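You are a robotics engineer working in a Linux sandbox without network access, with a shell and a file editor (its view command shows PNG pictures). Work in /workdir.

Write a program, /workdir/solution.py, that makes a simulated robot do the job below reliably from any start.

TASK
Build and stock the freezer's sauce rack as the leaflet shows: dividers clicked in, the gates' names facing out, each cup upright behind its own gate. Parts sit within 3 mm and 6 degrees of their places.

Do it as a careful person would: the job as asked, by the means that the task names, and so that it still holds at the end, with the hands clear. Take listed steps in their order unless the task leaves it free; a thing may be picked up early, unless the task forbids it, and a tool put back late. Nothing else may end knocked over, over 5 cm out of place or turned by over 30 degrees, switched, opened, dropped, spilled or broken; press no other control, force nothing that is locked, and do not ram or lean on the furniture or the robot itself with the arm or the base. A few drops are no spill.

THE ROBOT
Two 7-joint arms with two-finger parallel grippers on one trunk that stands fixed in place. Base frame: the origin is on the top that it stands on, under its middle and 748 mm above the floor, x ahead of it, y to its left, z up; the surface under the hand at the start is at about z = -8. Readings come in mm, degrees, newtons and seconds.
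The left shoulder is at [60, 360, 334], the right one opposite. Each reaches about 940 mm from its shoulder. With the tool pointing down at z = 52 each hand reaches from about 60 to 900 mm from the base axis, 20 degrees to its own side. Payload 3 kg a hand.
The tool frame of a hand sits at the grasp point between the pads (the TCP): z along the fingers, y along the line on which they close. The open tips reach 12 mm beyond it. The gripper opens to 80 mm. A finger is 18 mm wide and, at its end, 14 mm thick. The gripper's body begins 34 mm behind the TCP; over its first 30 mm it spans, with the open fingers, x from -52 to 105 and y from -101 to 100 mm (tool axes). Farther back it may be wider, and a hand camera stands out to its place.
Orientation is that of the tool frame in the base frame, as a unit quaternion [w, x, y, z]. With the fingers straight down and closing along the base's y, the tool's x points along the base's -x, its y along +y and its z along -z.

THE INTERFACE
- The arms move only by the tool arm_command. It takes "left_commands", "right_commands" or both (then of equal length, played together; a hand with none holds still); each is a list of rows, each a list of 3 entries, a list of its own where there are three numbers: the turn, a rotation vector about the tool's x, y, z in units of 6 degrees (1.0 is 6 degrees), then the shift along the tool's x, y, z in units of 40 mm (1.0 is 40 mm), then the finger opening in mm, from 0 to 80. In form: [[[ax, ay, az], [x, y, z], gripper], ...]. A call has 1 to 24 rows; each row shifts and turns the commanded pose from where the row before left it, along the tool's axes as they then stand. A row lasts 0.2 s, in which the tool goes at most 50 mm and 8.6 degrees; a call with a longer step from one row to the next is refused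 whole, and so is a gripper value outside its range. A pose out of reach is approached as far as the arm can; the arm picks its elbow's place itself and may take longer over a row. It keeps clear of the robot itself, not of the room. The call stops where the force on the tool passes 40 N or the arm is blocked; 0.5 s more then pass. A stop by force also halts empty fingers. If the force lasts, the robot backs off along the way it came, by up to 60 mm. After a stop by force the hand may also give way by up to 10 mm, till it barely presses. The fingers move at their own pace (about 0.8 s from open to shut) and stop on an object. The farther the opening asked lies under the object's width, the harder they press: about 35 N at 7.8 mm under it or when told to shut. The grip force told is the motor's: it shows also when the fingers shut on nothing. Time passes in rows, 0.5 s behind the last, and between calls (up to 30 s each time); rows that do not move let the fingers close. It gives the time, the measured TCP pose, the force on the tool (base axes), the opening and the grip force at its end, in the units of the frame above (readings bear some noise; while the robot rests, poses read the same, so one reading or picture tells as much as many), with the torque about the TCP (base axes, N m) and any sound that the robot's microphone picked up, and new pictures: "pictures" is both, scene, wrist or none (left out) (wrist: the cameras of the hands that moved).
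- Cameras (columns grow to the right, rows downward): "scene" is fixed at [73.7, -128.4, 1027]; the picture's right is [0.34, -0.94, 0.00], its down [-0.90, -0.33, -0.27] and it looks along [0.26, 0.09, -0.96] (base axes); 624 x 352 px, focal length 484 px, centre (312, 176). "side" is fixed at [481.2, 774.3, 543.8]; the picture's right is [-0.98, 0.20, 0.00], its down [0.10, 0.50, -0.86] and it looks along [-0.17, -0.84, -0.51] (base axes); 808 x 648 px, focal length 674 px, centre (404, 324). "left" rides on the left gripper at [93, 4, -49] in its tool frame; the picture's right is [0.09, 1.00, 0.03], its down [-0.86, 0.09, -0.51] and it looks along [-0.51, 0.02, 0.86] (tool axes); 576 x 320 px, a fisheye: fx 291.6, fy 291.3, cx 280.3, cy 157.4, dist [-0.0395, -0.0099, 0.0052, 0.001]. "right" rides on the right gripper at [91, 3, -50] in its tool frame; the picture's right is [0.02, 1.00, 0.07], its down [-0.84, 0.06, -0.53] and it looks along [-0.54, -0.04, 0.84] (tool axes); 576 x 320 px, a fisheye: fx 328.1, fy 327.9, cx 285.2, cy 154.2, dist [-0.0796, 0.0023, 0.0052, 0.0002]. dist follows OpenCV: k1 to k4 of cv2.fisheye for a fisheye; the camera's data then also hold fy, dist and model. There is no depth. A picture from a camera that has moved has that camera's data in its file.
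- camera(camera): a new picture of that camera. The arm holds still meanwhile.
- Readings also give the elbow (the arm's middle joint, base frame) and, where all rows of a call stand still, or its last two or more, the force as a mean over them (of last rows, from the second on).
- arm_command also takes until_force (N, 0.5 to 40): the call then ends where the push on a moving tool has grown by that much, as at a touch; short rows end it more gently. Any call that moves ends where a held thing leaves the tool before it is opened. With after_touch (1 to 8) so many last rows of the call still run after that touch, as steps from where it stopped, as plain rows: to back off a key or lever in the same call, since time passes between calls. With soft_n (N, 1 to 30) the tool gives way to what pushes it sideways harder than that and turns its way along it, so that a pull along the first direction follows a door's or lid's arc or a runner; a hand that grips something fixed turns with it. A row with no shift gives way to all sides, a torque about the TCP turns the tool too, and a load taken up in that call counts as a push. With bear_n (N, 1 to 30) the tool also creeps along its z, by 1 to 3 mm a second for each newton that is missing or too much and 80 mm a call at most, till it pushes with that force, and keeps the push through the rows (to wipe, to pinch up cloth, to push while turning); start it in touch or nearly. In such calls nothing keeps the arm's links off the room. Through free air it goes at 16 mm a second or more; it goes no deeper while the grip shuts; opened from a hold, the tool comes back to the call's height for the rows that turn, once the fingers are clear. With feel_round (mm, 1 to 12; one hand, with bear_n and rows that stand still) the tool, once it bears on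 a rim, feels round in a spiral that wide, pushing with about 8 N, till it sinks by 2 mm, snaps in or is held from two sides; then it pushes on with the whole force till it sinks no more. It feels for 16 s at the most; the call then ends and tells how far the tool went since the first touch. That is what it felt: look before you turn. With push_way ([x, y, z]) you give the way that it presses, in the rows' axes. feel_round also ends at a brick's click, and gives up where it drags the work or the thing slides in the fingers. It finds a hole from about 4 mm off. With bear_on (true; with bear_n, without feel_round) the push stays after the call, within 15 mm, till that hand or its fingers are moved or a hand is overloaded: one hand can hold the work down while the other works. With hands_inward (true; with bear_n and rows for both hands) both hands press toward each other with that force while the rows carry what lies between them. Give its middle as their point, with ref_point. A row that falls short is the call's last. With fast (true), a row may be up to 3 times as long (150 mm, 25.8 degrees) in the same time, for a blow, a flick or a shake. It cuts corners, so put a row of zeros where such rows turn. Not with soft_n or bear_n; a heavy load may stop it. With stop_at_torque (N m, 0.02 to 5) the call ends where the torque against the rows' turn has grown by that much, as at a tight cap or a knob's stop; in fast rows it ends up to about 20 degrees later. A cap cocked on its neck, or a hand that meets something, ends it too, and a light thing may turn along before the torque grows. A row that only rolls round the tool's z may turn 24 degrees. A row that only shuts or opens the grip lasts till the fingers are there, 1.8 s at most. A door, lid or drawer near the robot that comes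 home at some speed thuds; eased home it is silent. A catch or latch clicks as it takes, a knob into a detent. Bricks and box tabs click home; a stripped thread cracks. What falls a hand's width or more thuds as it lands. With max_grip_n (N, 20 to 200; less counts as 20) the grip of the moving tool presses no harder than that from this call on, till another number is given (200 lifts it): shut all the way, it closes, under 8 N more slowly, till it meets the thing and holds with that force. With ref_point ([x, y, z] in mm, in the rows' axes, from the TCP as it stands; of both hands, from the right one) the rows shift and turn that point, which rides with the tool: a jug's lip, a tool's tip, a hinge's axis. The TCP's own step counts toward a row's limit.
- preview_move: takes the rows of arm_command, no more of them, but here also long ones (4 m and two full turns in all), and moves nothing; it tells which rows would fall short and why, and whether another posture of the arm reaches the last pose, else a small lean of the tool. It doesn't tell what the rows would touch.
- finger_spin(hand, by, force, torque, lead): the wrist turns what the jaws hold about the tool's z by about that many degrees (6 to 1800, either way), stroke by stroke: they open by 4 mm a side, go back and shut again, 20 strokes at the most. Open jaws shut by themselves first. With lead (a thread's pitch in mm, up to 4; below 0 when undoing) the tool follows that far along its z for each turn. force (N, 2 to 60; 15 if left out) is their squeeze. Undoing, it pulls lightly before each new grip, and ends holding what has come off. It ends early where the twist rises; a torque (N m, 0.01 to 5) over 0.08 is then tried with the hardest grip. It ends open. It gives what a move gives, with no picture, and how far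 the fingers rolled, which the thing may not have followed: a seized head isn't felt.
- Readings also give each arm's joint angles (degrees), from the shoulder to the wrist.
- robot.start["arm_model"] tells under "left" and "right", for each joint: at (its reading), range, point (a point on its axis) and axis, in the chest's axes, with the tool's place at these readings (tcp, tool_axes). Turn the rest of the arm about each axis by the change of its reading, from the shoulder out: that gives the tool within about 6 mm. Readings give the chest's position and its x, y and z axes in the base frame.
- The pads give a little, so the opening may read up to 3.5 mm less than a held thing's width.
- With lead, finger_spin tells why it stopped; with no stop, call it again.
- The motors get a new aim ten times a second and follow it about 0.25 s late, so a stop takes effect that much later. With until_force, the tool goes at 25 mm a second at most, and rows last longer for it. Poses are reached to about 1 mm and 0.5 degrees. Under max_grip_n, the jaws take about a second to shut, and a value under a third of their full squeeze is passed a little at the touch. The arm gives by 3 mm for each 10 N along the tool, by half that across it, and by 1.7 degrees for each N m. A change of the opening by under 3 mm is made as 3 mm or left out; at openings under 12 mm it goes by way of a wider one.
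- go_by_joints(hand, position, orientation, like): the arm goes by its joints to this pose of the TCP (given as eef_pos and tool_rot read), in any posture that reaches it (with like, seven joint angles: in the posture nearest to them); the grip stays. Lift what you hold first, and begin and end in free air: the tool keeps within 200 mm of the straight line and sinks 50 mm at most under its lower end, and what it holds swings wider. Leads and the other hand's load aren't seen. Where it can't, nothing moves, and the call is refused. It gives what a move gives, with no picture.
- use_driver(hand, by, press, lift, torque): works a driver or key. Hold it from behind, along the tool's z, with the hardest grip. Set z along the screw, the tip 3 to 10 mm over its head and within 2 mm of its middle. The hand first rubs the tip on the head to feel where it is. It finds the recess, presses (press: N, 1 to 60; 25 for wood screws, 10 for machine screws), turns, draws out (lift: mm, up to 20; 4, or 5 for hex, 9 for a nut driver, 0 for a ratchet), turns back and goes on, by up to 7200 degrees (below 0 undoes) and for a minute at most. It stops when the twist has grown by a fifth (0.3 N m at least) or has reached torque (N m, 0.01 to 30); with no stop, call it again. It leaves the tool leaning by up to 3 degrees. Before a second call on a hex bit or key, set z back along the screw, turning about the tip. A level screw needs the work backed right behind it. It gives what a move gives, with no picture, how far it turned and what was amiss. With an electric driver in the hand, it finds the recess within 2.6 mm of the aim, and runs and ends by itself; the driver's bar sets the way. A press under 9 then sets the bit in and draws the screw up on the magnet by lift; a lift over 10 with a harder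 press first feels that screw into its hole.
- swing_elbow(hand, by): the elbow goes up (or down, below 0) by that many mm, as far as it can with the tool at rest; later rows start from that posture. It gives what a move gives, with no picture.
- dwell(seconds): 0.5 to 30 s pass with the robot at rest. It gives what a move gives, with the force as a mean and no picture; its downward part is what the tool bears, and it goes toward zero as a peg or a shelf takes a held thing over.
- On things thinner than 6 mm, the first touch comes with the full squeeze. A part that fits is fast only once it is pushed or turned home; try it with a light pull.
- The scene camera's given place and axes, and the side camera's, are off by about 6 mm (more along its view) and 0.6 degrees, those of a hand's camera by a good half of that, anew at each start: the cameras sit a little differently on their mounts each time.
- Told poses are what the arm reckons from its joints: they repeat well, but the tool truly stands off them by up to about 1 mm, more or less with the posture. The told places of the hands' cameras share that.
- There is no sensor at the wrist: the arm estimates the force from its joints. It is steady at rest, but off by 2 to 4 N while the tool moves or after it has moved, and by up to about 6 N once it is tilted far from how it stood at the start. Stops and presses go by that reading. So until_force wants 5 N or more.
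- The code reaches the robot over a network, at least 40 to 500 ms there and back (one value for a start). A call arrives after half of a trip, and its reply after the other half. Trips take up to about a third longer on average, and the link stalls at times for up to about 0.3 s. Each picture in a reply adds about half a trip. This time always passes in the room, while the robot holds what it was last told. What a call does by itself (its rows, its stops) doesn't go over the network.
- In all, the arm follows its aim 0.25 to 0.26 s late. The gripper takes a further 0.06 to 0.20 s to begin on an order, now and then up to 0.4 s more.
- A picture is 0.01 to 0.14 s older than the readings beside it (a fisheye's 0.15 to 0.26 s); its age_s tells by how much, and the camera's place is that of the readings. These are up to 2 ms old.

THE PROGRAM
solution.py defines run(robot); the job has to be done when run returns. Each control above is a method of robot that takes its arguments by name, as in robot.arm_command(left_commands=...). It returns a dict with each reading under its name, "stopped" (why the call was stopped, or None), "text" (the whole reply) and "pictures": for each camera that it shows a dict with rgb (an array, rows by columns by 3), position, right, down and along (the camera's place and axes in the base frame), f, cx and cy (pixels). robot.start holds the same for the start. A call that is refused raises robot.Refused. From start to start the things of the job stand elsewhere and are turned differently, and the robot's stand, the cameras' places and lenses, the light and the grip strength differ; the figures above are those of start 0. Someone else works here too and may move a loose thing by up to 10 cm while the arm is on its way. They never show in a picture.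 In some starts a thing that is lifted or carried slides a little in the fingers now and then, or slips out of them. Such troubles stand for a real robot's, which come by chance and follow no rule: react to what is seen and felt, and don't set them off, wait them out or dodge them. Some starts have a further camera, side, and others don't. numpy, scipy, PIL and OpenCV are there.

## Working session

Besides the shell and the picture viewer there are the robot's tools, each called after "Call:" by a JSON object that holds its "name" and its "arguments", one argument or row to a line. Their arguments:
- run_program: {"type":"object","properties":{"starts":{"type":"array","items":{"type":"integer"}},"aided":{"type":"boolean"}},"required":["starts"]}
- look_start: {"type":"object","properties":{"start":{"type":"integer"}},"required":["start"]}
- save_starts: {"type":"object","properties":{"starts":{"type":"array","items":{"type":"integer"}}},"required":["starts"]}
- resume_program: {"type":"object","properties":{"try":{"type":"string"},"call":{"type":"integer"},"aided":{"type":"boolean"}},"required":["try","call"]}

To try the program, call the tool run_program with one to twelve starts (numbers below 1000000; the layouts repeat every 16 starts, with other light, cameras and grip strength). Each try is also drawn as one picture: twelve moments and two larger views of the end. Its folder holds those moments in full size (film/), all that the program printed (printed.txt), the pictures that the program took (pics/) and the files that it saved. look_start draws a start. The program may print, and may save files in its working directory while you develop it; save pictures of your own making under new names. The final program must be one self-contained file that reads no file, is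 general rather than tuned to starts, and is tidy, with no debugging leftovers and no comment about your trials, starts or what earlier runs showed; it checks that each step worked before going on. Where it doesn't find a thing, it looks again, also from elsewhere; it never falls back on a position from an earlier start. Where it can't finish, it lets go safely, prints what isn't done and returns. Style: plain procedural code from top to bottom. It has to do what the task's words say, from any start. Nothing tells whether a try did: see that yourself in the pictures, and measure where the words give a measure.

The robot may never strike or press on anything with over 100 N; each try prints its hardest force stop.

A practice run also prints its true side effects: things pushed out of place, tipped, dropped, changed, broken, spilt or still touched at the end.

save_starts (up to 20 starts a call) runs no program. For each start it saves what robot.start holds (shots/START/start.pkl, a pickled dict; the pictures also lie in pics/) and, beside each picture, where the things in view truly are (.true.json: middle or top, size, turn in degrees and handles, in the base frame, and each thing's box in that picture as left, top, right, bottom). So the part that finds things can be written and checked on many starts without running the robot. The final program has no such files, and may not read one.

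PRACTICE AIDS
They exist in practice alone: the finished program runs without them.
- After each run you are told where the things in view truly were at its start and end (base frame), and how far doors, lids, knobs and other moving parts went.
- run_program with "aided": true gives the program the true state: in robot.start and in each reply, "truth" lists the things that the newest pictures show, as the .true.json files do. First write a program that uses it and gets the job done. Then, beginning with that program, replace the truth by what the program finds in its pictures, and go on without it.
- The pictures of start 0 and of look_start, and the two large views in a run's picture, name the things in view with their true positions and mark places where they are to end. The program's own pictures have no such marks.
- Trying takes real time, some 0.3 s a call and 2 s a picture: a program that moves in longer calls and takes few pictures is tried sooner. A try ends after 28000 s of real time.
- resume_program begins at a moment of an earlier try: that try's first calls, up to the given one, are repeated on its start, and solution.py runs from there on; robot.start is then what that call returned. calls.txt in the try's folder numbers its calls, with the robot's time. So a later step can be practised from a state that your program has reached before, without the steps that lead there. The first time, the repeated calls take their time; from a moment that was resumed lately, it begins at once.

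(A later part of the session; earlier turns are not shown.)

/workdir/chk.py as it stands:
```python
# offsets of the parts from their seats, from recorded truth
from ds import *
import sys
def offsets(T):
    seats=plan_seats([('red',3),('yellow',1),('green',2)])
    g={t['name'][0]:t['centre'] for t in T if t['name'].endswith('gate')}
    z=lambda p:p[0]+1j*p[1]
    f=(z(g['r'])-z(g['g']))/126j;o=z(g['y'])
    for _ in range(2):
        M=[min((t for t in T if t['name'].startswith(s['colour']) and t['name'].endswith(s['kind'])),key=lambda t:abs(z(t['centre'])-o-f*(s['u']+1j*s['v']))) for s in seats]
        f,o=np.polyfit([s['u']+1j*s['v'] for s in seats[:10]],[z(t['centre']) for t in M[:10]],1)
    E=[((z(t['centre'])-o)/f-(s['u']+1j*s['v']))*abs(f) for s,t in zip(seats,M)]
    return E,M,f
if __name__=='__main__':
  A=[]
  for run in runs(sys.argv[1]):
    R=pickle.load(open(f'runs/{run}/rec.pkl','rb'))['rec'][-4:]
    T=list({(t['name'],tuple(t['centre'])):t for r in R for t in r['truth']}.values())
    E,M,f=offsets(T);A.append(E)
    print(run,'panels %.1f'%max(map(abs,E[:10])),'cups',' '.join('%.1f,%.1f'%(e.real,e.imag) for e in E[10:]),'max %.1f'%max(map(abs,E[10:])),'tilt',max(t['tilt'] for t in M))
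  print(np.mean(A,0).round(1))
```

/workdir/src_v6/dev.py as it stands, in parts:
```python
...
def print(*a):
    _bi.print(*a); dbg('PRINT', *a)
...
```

```bash
cd /workdir && cat > end30.py <<'EOF'
from chk import *
N=['red marinara gate','black back stop','red marinara cup','red marinara cup','red marinara cup','yellow alfredo gate','black back stop','yellow alfredo cup','green pesto gate','black back stop','green pesto cup','green pesto cup']+['white divider']*4
D={
213:[(225,-41),(391,-1),(255,-35),(309,-21),(362,-9),(240,-102),(299,-88),(268,-95),(254,-163),(367,-136),(283,-155),(337,-144),(308,11),(323,-50),(337,-111),(352,-171)],
220:[(243,60),(376,-46),(381,80),(272,63),(328,72),(252,-2),(312,8),(282,1),(262,-64),(411,87),(291,-59),(345,-51),(329,105),(339,43),(349,-19),(359,-81)],
221:[(205,41),(378,87),(292,65),(236,49),(348,79),(222,-22),(284,-6),(252,-14),(239,-86),(356,-54),(327,-62),(270,-78),(291,98),(308,35),(325,-29),(342,-92)],
222:[(267,23),(443,52),(354,37),(412,47),(299,27),(277,-42),(340,-31),(309,-37),(289,-107),(408,-86),(376,-91),(320,-102),(357,71),(368,6),(379,-58),(389,-122)],
223:[(243,85),(417,65),(330,74),(386,68),(273,81),(235,20),(297,13),(266,16),(228,-43),(346,-57),(259,-47),(315,-54),(341,106),(334,42),(326,-22),(319,-86)],
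}
for k,P in D.items():
    T=[dict(name=n,centre=p) for n,p in zip(N,P)]
    E,M,f=offsets(T)
    print(k,'yaw %.1f'%np.degrees(np.angle(f)),'scale %.3f'%abs(f),'distinct',len({m['centre'] for m in M}),'panels %.1f'%max(map(abs,E[:10])),'cups',' '.join('%.1f'%abs(e) for e in E[10:]))
EOF
python3 end30.py; wc -c runs/029*/printed.txt runs/030*/printed.txt; for d in runs/029* runs/030*; do cmp $d/solution.py solution.py; done
```

```text
213 yaw 13.5 scale 0.994 distinct 16 panels 0.6 cups 1.2 1.0 0.9 0.8 1.1 1.2
220 yaw 9.0 scale 0.995 distinct 16 panels 0.7 cups 1.6 1.5 1.7 1.7 0.9 1.4
221 yaw 15.0 scale 1.042 distinct 16 panels 0.5 cups 0.9 0.3 0.8 0.6 0.6 1.5
222 yaw 9.5 scale 1.038 distinct 16 panels 0.8 cups 0.4 1.3 0.9 0.5 0.9 0.7
223 yaw -6.5 scale 1.022 distinct 16 panels 0.7 cups 1.2 0.5 0.8 0.3 0.3 0.7
0 runs/029_start208/printed.txt
0 runs/029_start209/printed.txt
0 runs/029_start210/printed.txt
0 runs/029_start211/printed.txt
0 runs/029_start212/printed.txt
0 runs/029_start213/printed.txt
0 runs/029_start214/printed.txt
0 runs/029_start215/printed.txt
0 runs/029_start216/printed.txt
0 runs/029_start217/printed.txt
0 runs/029_start218/printed.txt
0 runs/029_start219/printed.txt
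0 runs/030_start220/printed.txt
0 runs/030_start221/printed.txt
0 runs/030_start222/printed.txt
0 runs/030_start223/printed.txt
0 total
```

View /workdir/runs/030_start220/film.png

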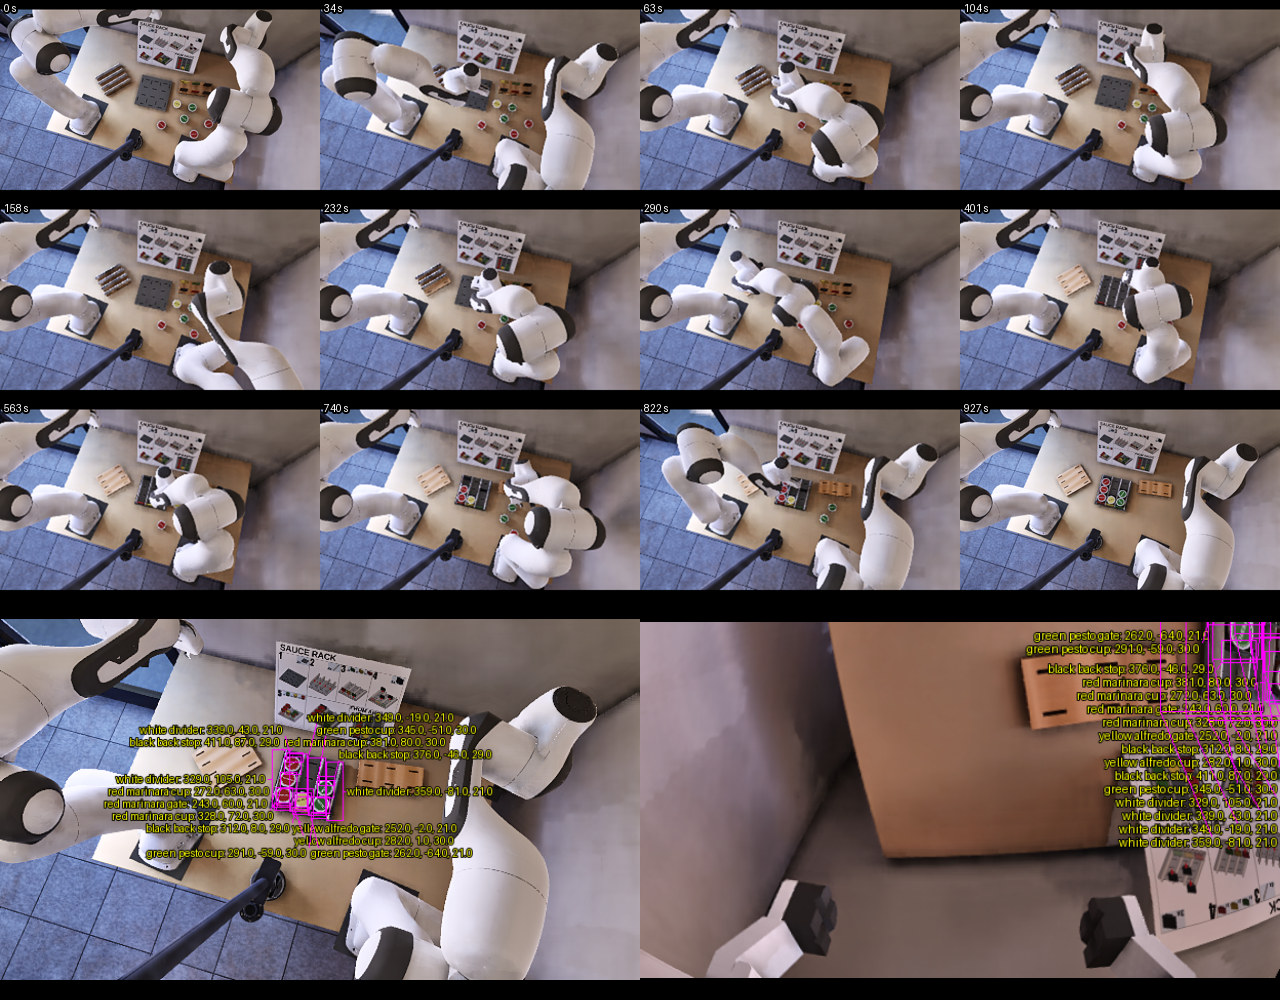

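View /workdir/runs/030_start222/film.png

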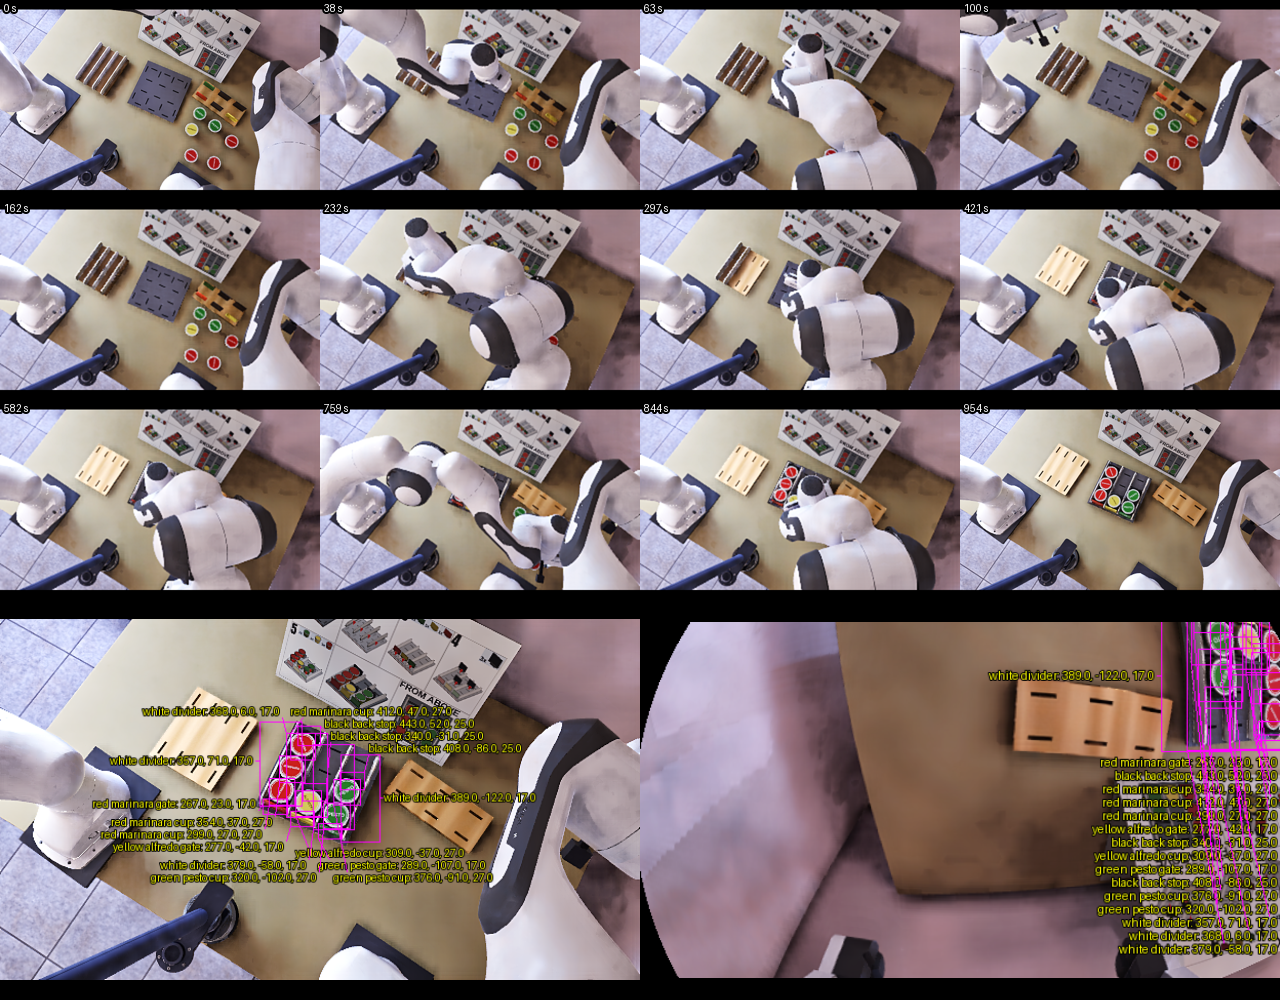

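```bash
cd /workdir && python3 - <<'EOF'
from PIL import Image
for name,ss in (('a',(214,215,216)),('b',(217,218,219))):
    out=Image.new('RGB',(1280,3*370))
    for i,s in enumerate(ss):
        im=Image.open(f'runs/029_start{s}/film.png').convert('RGB')
        out.paste(im.crop((0,615,1280,985)),(0,370*i))
    out.resize((1600,1388),Image.LANCZOS).save(f'v/ends_{name}.png')
EOF
cat runs/030_start220/pics/007_left.json | head -c 800; echo; grep -n "^def " solution.py | tail -50
```

```text
{"position": [358.2, 132.9, 458.8], "right": [0.0982, 0.9936, 0.0566], "down": [0.9212, -0.1124, 0.3724], "along": [0.3764, 0.0156, -0.9264], "f": 276.3, "cx": 274.1, "cy": 161.9, "fy": 276.1, "dist": [-0.0034, -0.0052, 0.0077, 0.0007], "model": "fisheye", "age_s": 0.203}
1214:def tips_at(point, axes):
1220:def seating_holds(part):
1227:def fetching_holds(part):
1235:def pinch_lines(part):
1249:def fallen_holds(part):
1263:def rough_holds(part):
1275:def carried(pose, start, end):
1281:def reach_options(hands, part, hold, pose):
1293:def placing_ways(hand, part, hold, goal):
1302:def seating_ways(hand, part, hold, seat):
1306:def room_round(points, things):
1312:def empty_places(part, axes):
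1322:def standing_ways(hand, part, hold, seat):
1332:def passing_ways(hand, part, hold, seat):
1348:def laying_ways(hand, part, hold):
1359:def has_failed(hold):
1365:def picking_ways(part, holds, onward_ways, seat):
1380:def touching_ways(part, point):
1391:def freeing_shift(part):
1399:def meeting_ways(hand, hold, second):
1412:def backed_off(pose):
1418:def rise(robot, hand, height):
1425:def close_on(robot, hand, part, hold):
1431:def count_held(hand, part, hold):
1437:def held():
1441:def let_go(robot, hand):
1447:def withdraw(robot, hand):
1455:def measure_cup(robot, hand, cup, heights):
1468:def pick_up(robot, part, hand, above, hold):
1489:def take_over(robot, taker, second):
1503:def hand_over(robot, seat):
1525:def lower_till_touch(robot, hand, spot, clear_z):
1534:def feel_into_slots(robot, hand, home, yaw, tries):
1555:def press_home(robot, hand, click):
1566:def feel_cup_down(robot, hand, home):
1575:def set_down(robot, ways, tries, click=False):
1597:def lay_down(robot):
1605:def slide(robot, part, point, shift):
1620:def centre_cup(robot, cup, place):
1627:def plan_seats(lanes):
1638:def seat_held_part(robot, seat):
1654:def bring(robot, part, seat, holds, onward_ways):
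1677:def next_steps(stage):
1690:def confirm_seated(robot, views, seat):
1705:def check_seats(robot, stage):
1725:def make_room(robot, kind):
1739:def fill_seats(robot, kind):
1750:def begin(robot):
1770:def clear_hands(robot):
1782:def run(robot):
```

View /workdir/v/ends_a.png

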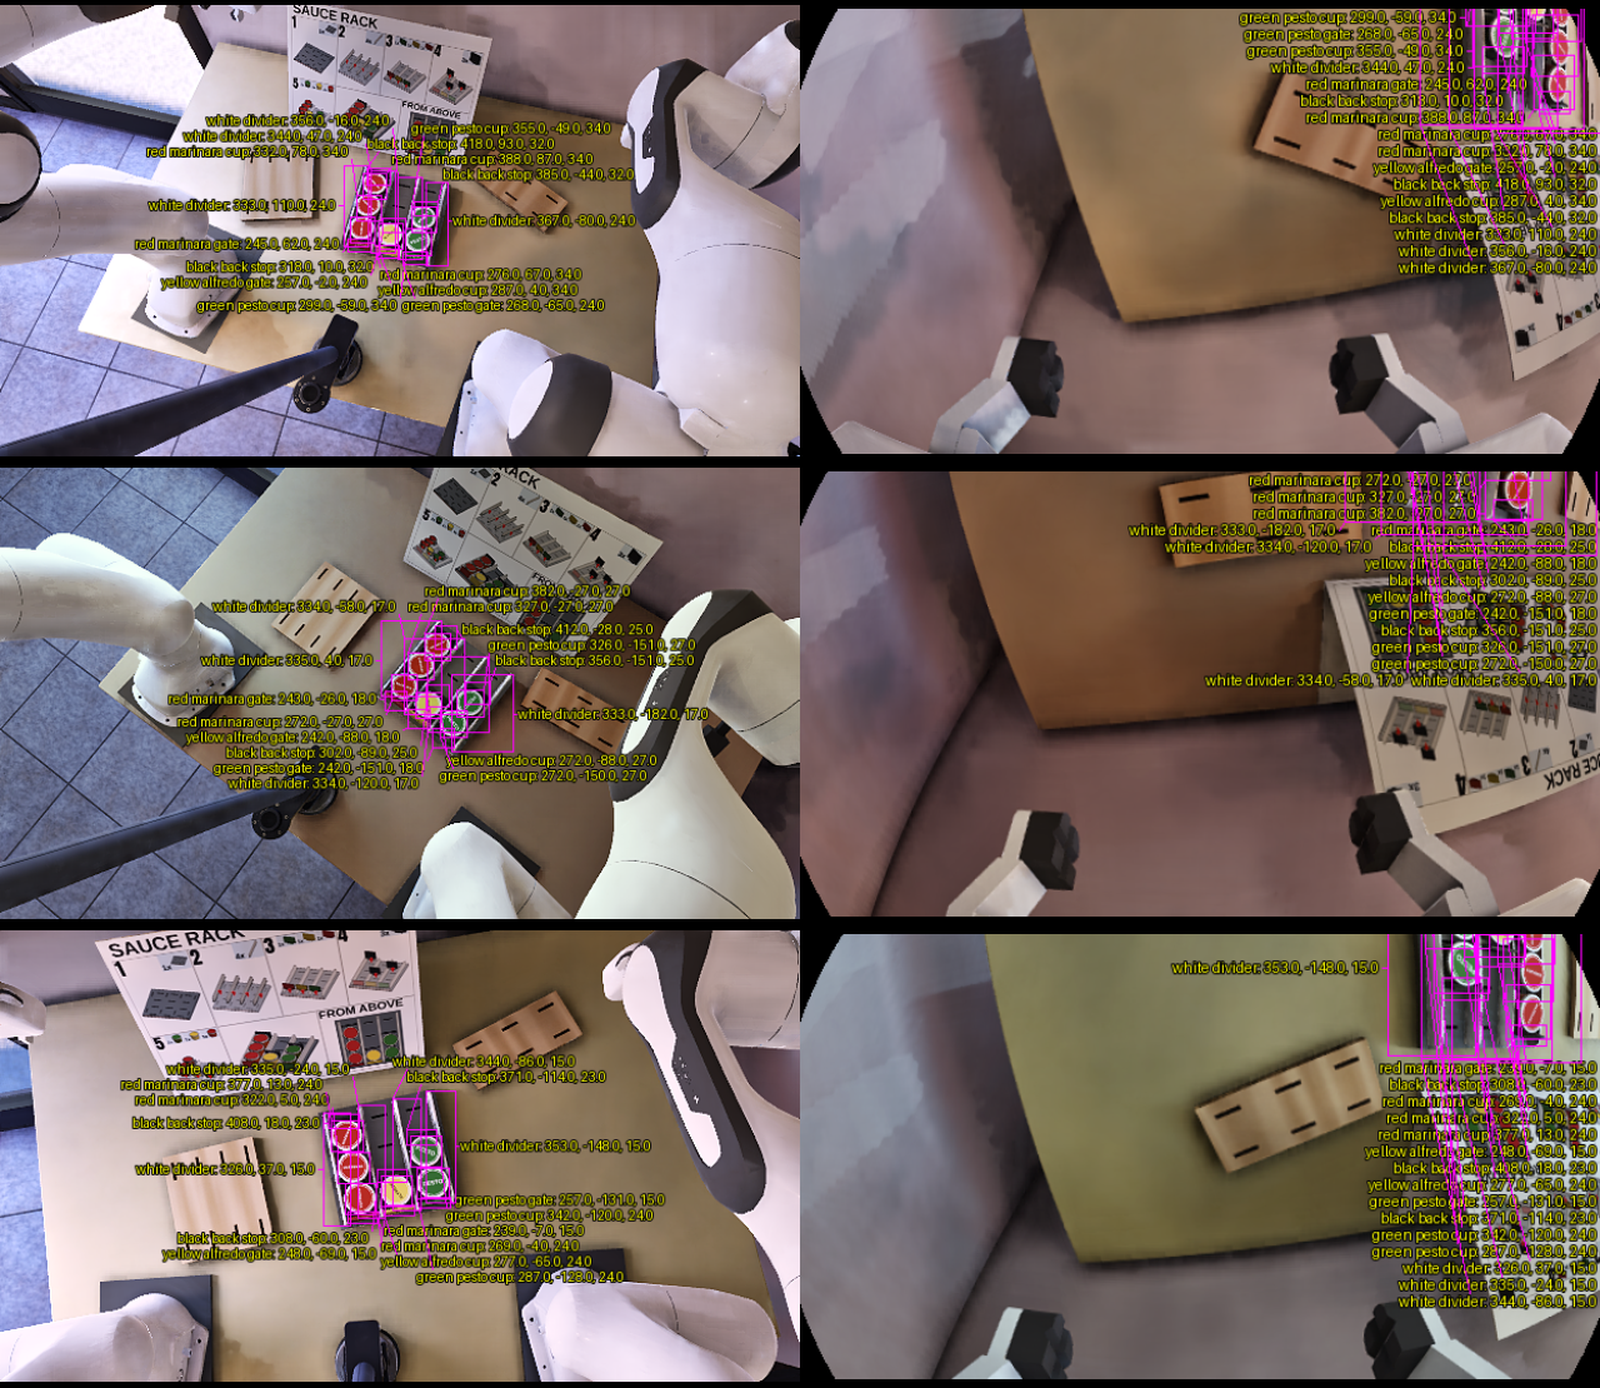

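View /workdir/v/ends_b.png

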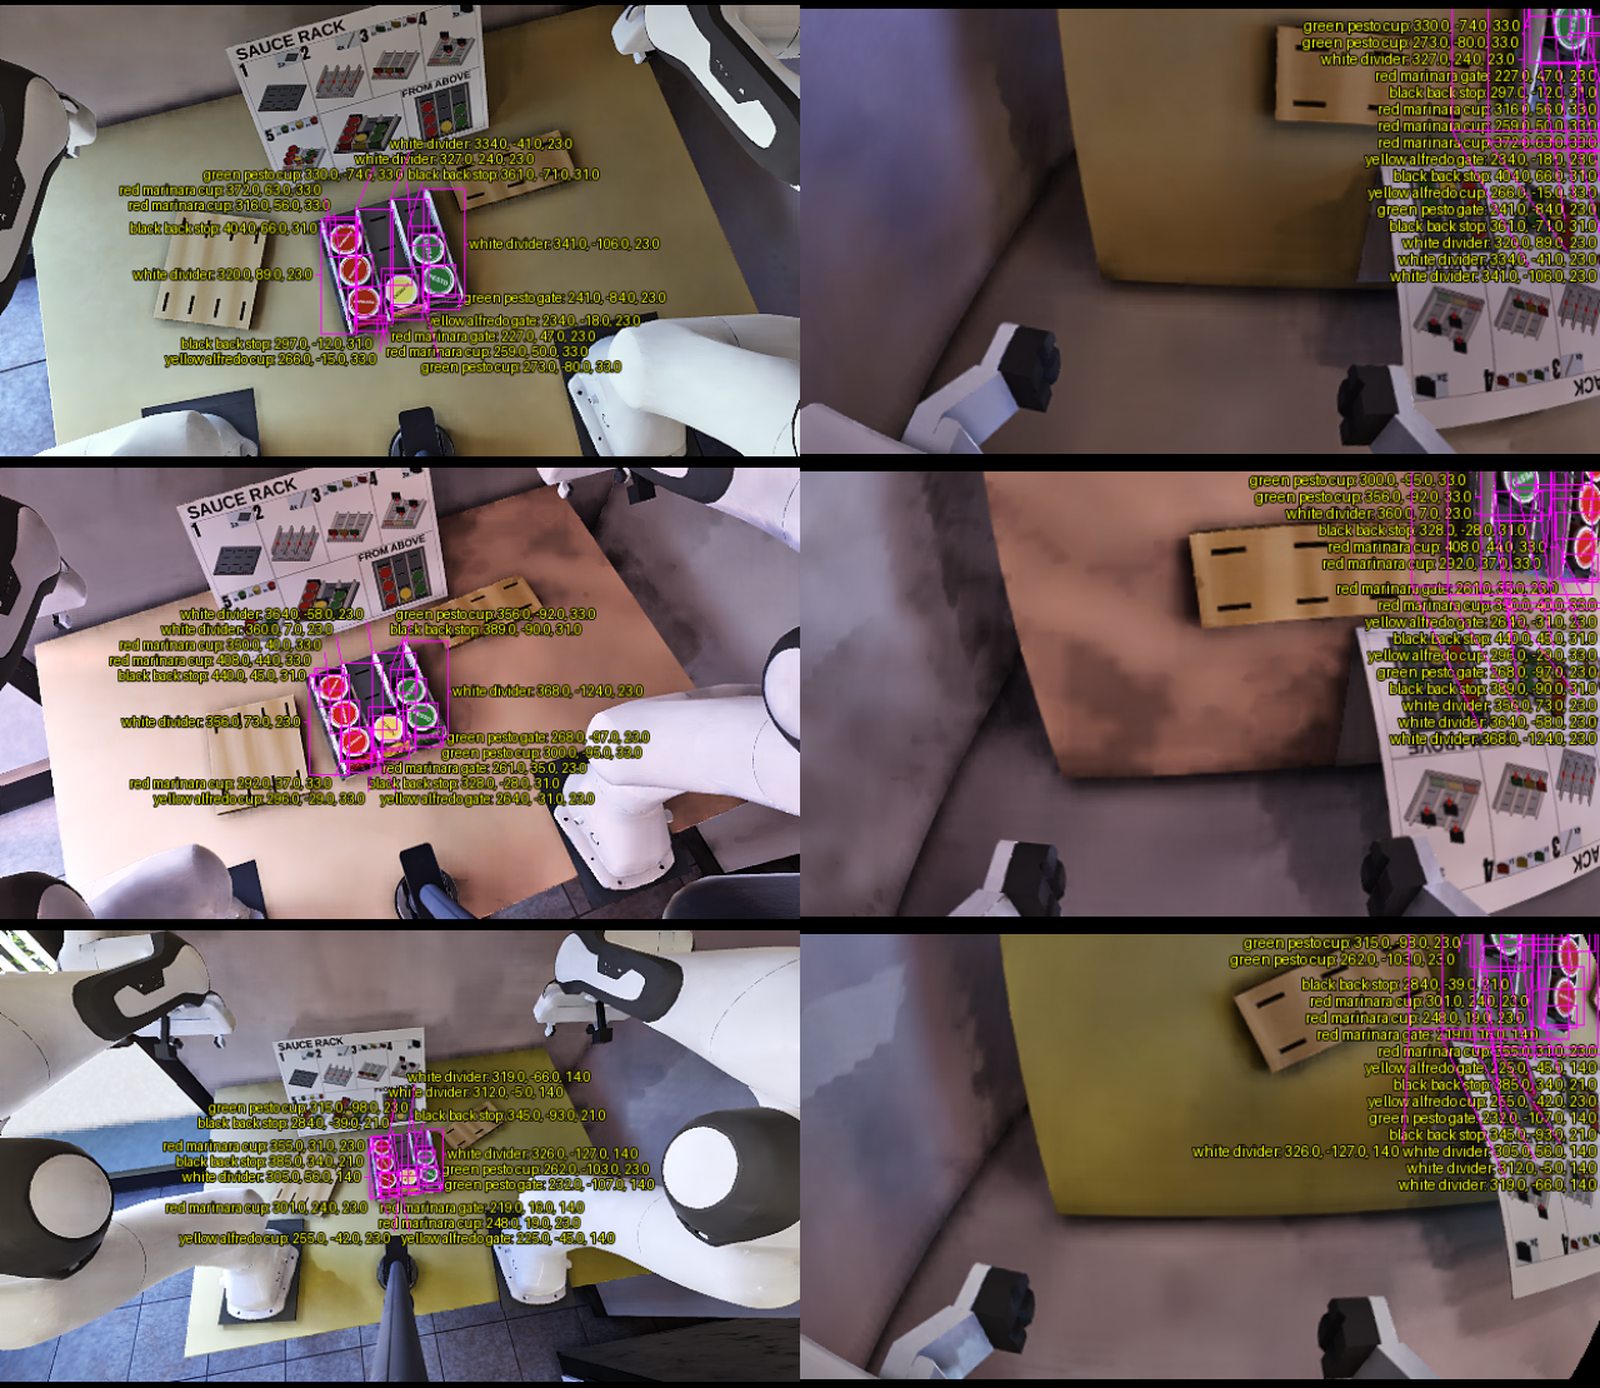

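```bash
cd /workdir && python3 - <<'EOF'
from chk import *
N=['red gate','yellow gate','green gate']+['black back stop']*3+['red cup']*3+['yellow cup']+['green cup']*2+['white divider']*4
D={
214:[(245,62),(257,-2),(268,-65),(418,93),(318,10),(385,-44),(276,67),(332,78),(388,87),(287,4),(299,-59),(355,-49),(333,110),(344,47),(356,-16),(367,-80)],
215:[(243,-26),(242,-88),(242,-151),(412,-28),(302,-89),(356,-151),(272,-27),(327,-27),(382,-27),(272,-88),(272,-150),(326,-151),(335,4),(334,-58),(334,-120),(333,-182)],
216:[(239,-7),(248,-69),(257,-131),(408,18),(308,-60),(371,-114),(269,-4),(322,5),(377,13),(277,-65),(287,-128),(342,-120),(326,37),(335,-24),(344,-86),(353,-148)],
217:[(227,47),(234,-18),(241,-84),(404,66),(297,-12),(361,-71),(259,50),(316,56),(372,63),(266,-15),(273,-80),(330,-74),(320,89),(327,24),(334,-41),(341,-106)],
218:[(261,35),(264,-31),(268,-97),(440,45),(328,-28),(389,-90),(292,37),(350,40),(408,44),(296,-29),(300,-95),(356,-92),(356,73),(360,7),(364,-58),(368,-124)],
219:[(219,16),(225,-45),(232,-107),(385,34),(284,-39),(345,-93),(248,19),(301,24),(355,31),(255,-42),(262,-103),(315,-98),(305,56),(312,-5),(319,-66),(326,-127)],
}
for k,P in D.items():
    E,M,f=offsets([dict(name=n,centre=p) for n,p in zip(N,P)])
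    print(k,'scale %.3f'%abs(f),'distinct',len({m['centre'] for m in M}),'panels %.1f'%max(map(abs,E[:10])),'cups',' '.join('%.1f'%abs(e) for e in E[10:]))
EOF
md5sum solution.py; grep -n "open(\|pickle\|truth\|dbg" solution.py; sed -n 1,20p solution.py; tail -28 solution.py
```

```text
214 scale 1.021 distinct 16 panels 0.7 cups 0.1 0.4 1.0 1.1 0.6 0.9
215 scale 0.984 distinct 16 panels 0.9 cups 0.5 0.9 0.2 0.6 0.7 0.1
216 scale 0.992 distinct 16 panels 0.6 cups 1.0 1.4 1.2 0.7 1.7 1.9
217 scale 1.039 distinct 16 panels 0.7 cups 0.6 0.6 0.3 1.3 0.7 0.4
218 scale 1.045 distinct 16 panels 0.6 cups 0.3 0.7 0.3 1.0 0.1 1.7
219 scale 0.974 distinct 16 panels 0.9 cups 0.3 0.2 1.0 0.2 0.5 0.9
a7228b7cea61f1e803ea47437a4a0c32  solution.py
"""Builds and stocks the sauce rack: dividers, gates, back stops, then cups.

Lengths are in mm, angles in degrees. The rack's measures below are nominal; the true ones are these
times the scale that is measured on the plate's slots.
"""
from collections import Counter
from contextlib import suppress
from itertools import product

import cv2
import numpy as np
from scipy.optimize import least_squares, minimize
from scipy.spatial import cKDTree
from scipy.spatial.transform import Rotation

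HANDS = ("left", "right")
SIDE = {"left": 1, "right": -1}
OTHER = {"left": "right", "right": "left"}
UP = np.array([0.0, 0.0, 1.0])



def clear_hands(robot):
    """Lays down what is still held, and takes both arms away from the work."""
    with suppress(Unfinished, Lost, robot.Refused):
        for hand in HANDS:
            rise(robot, hand, state["clutter_z"] + 60)
        if state["held"]:
            lay_down(robot)
    for hand in HANDS:
        with suppress(Unfinished, Lost):
            park(robot, hand)


def run(robot):
    try:
        begin(robot)
        find_leaflet(robot)
        find_plate(robot)
        calibrate(robot)
        state["seats"] = plan_seats(read_leaflet(robot))
        find_parts(robot)
        for kind in ("divider", "gate", "stop", "cup"):
            fill_seats(robot, kind)
    except Exception as reason:
        missing = [name_of(seat) for seat in state["seats"] if not seat["part"]] if state["seats"] else ["all parts"]
        print(f"Not done: {reason}. Still out of the rack: {', '.join(missing) or 'nothing'}.")
    clear_hands(robot)
```

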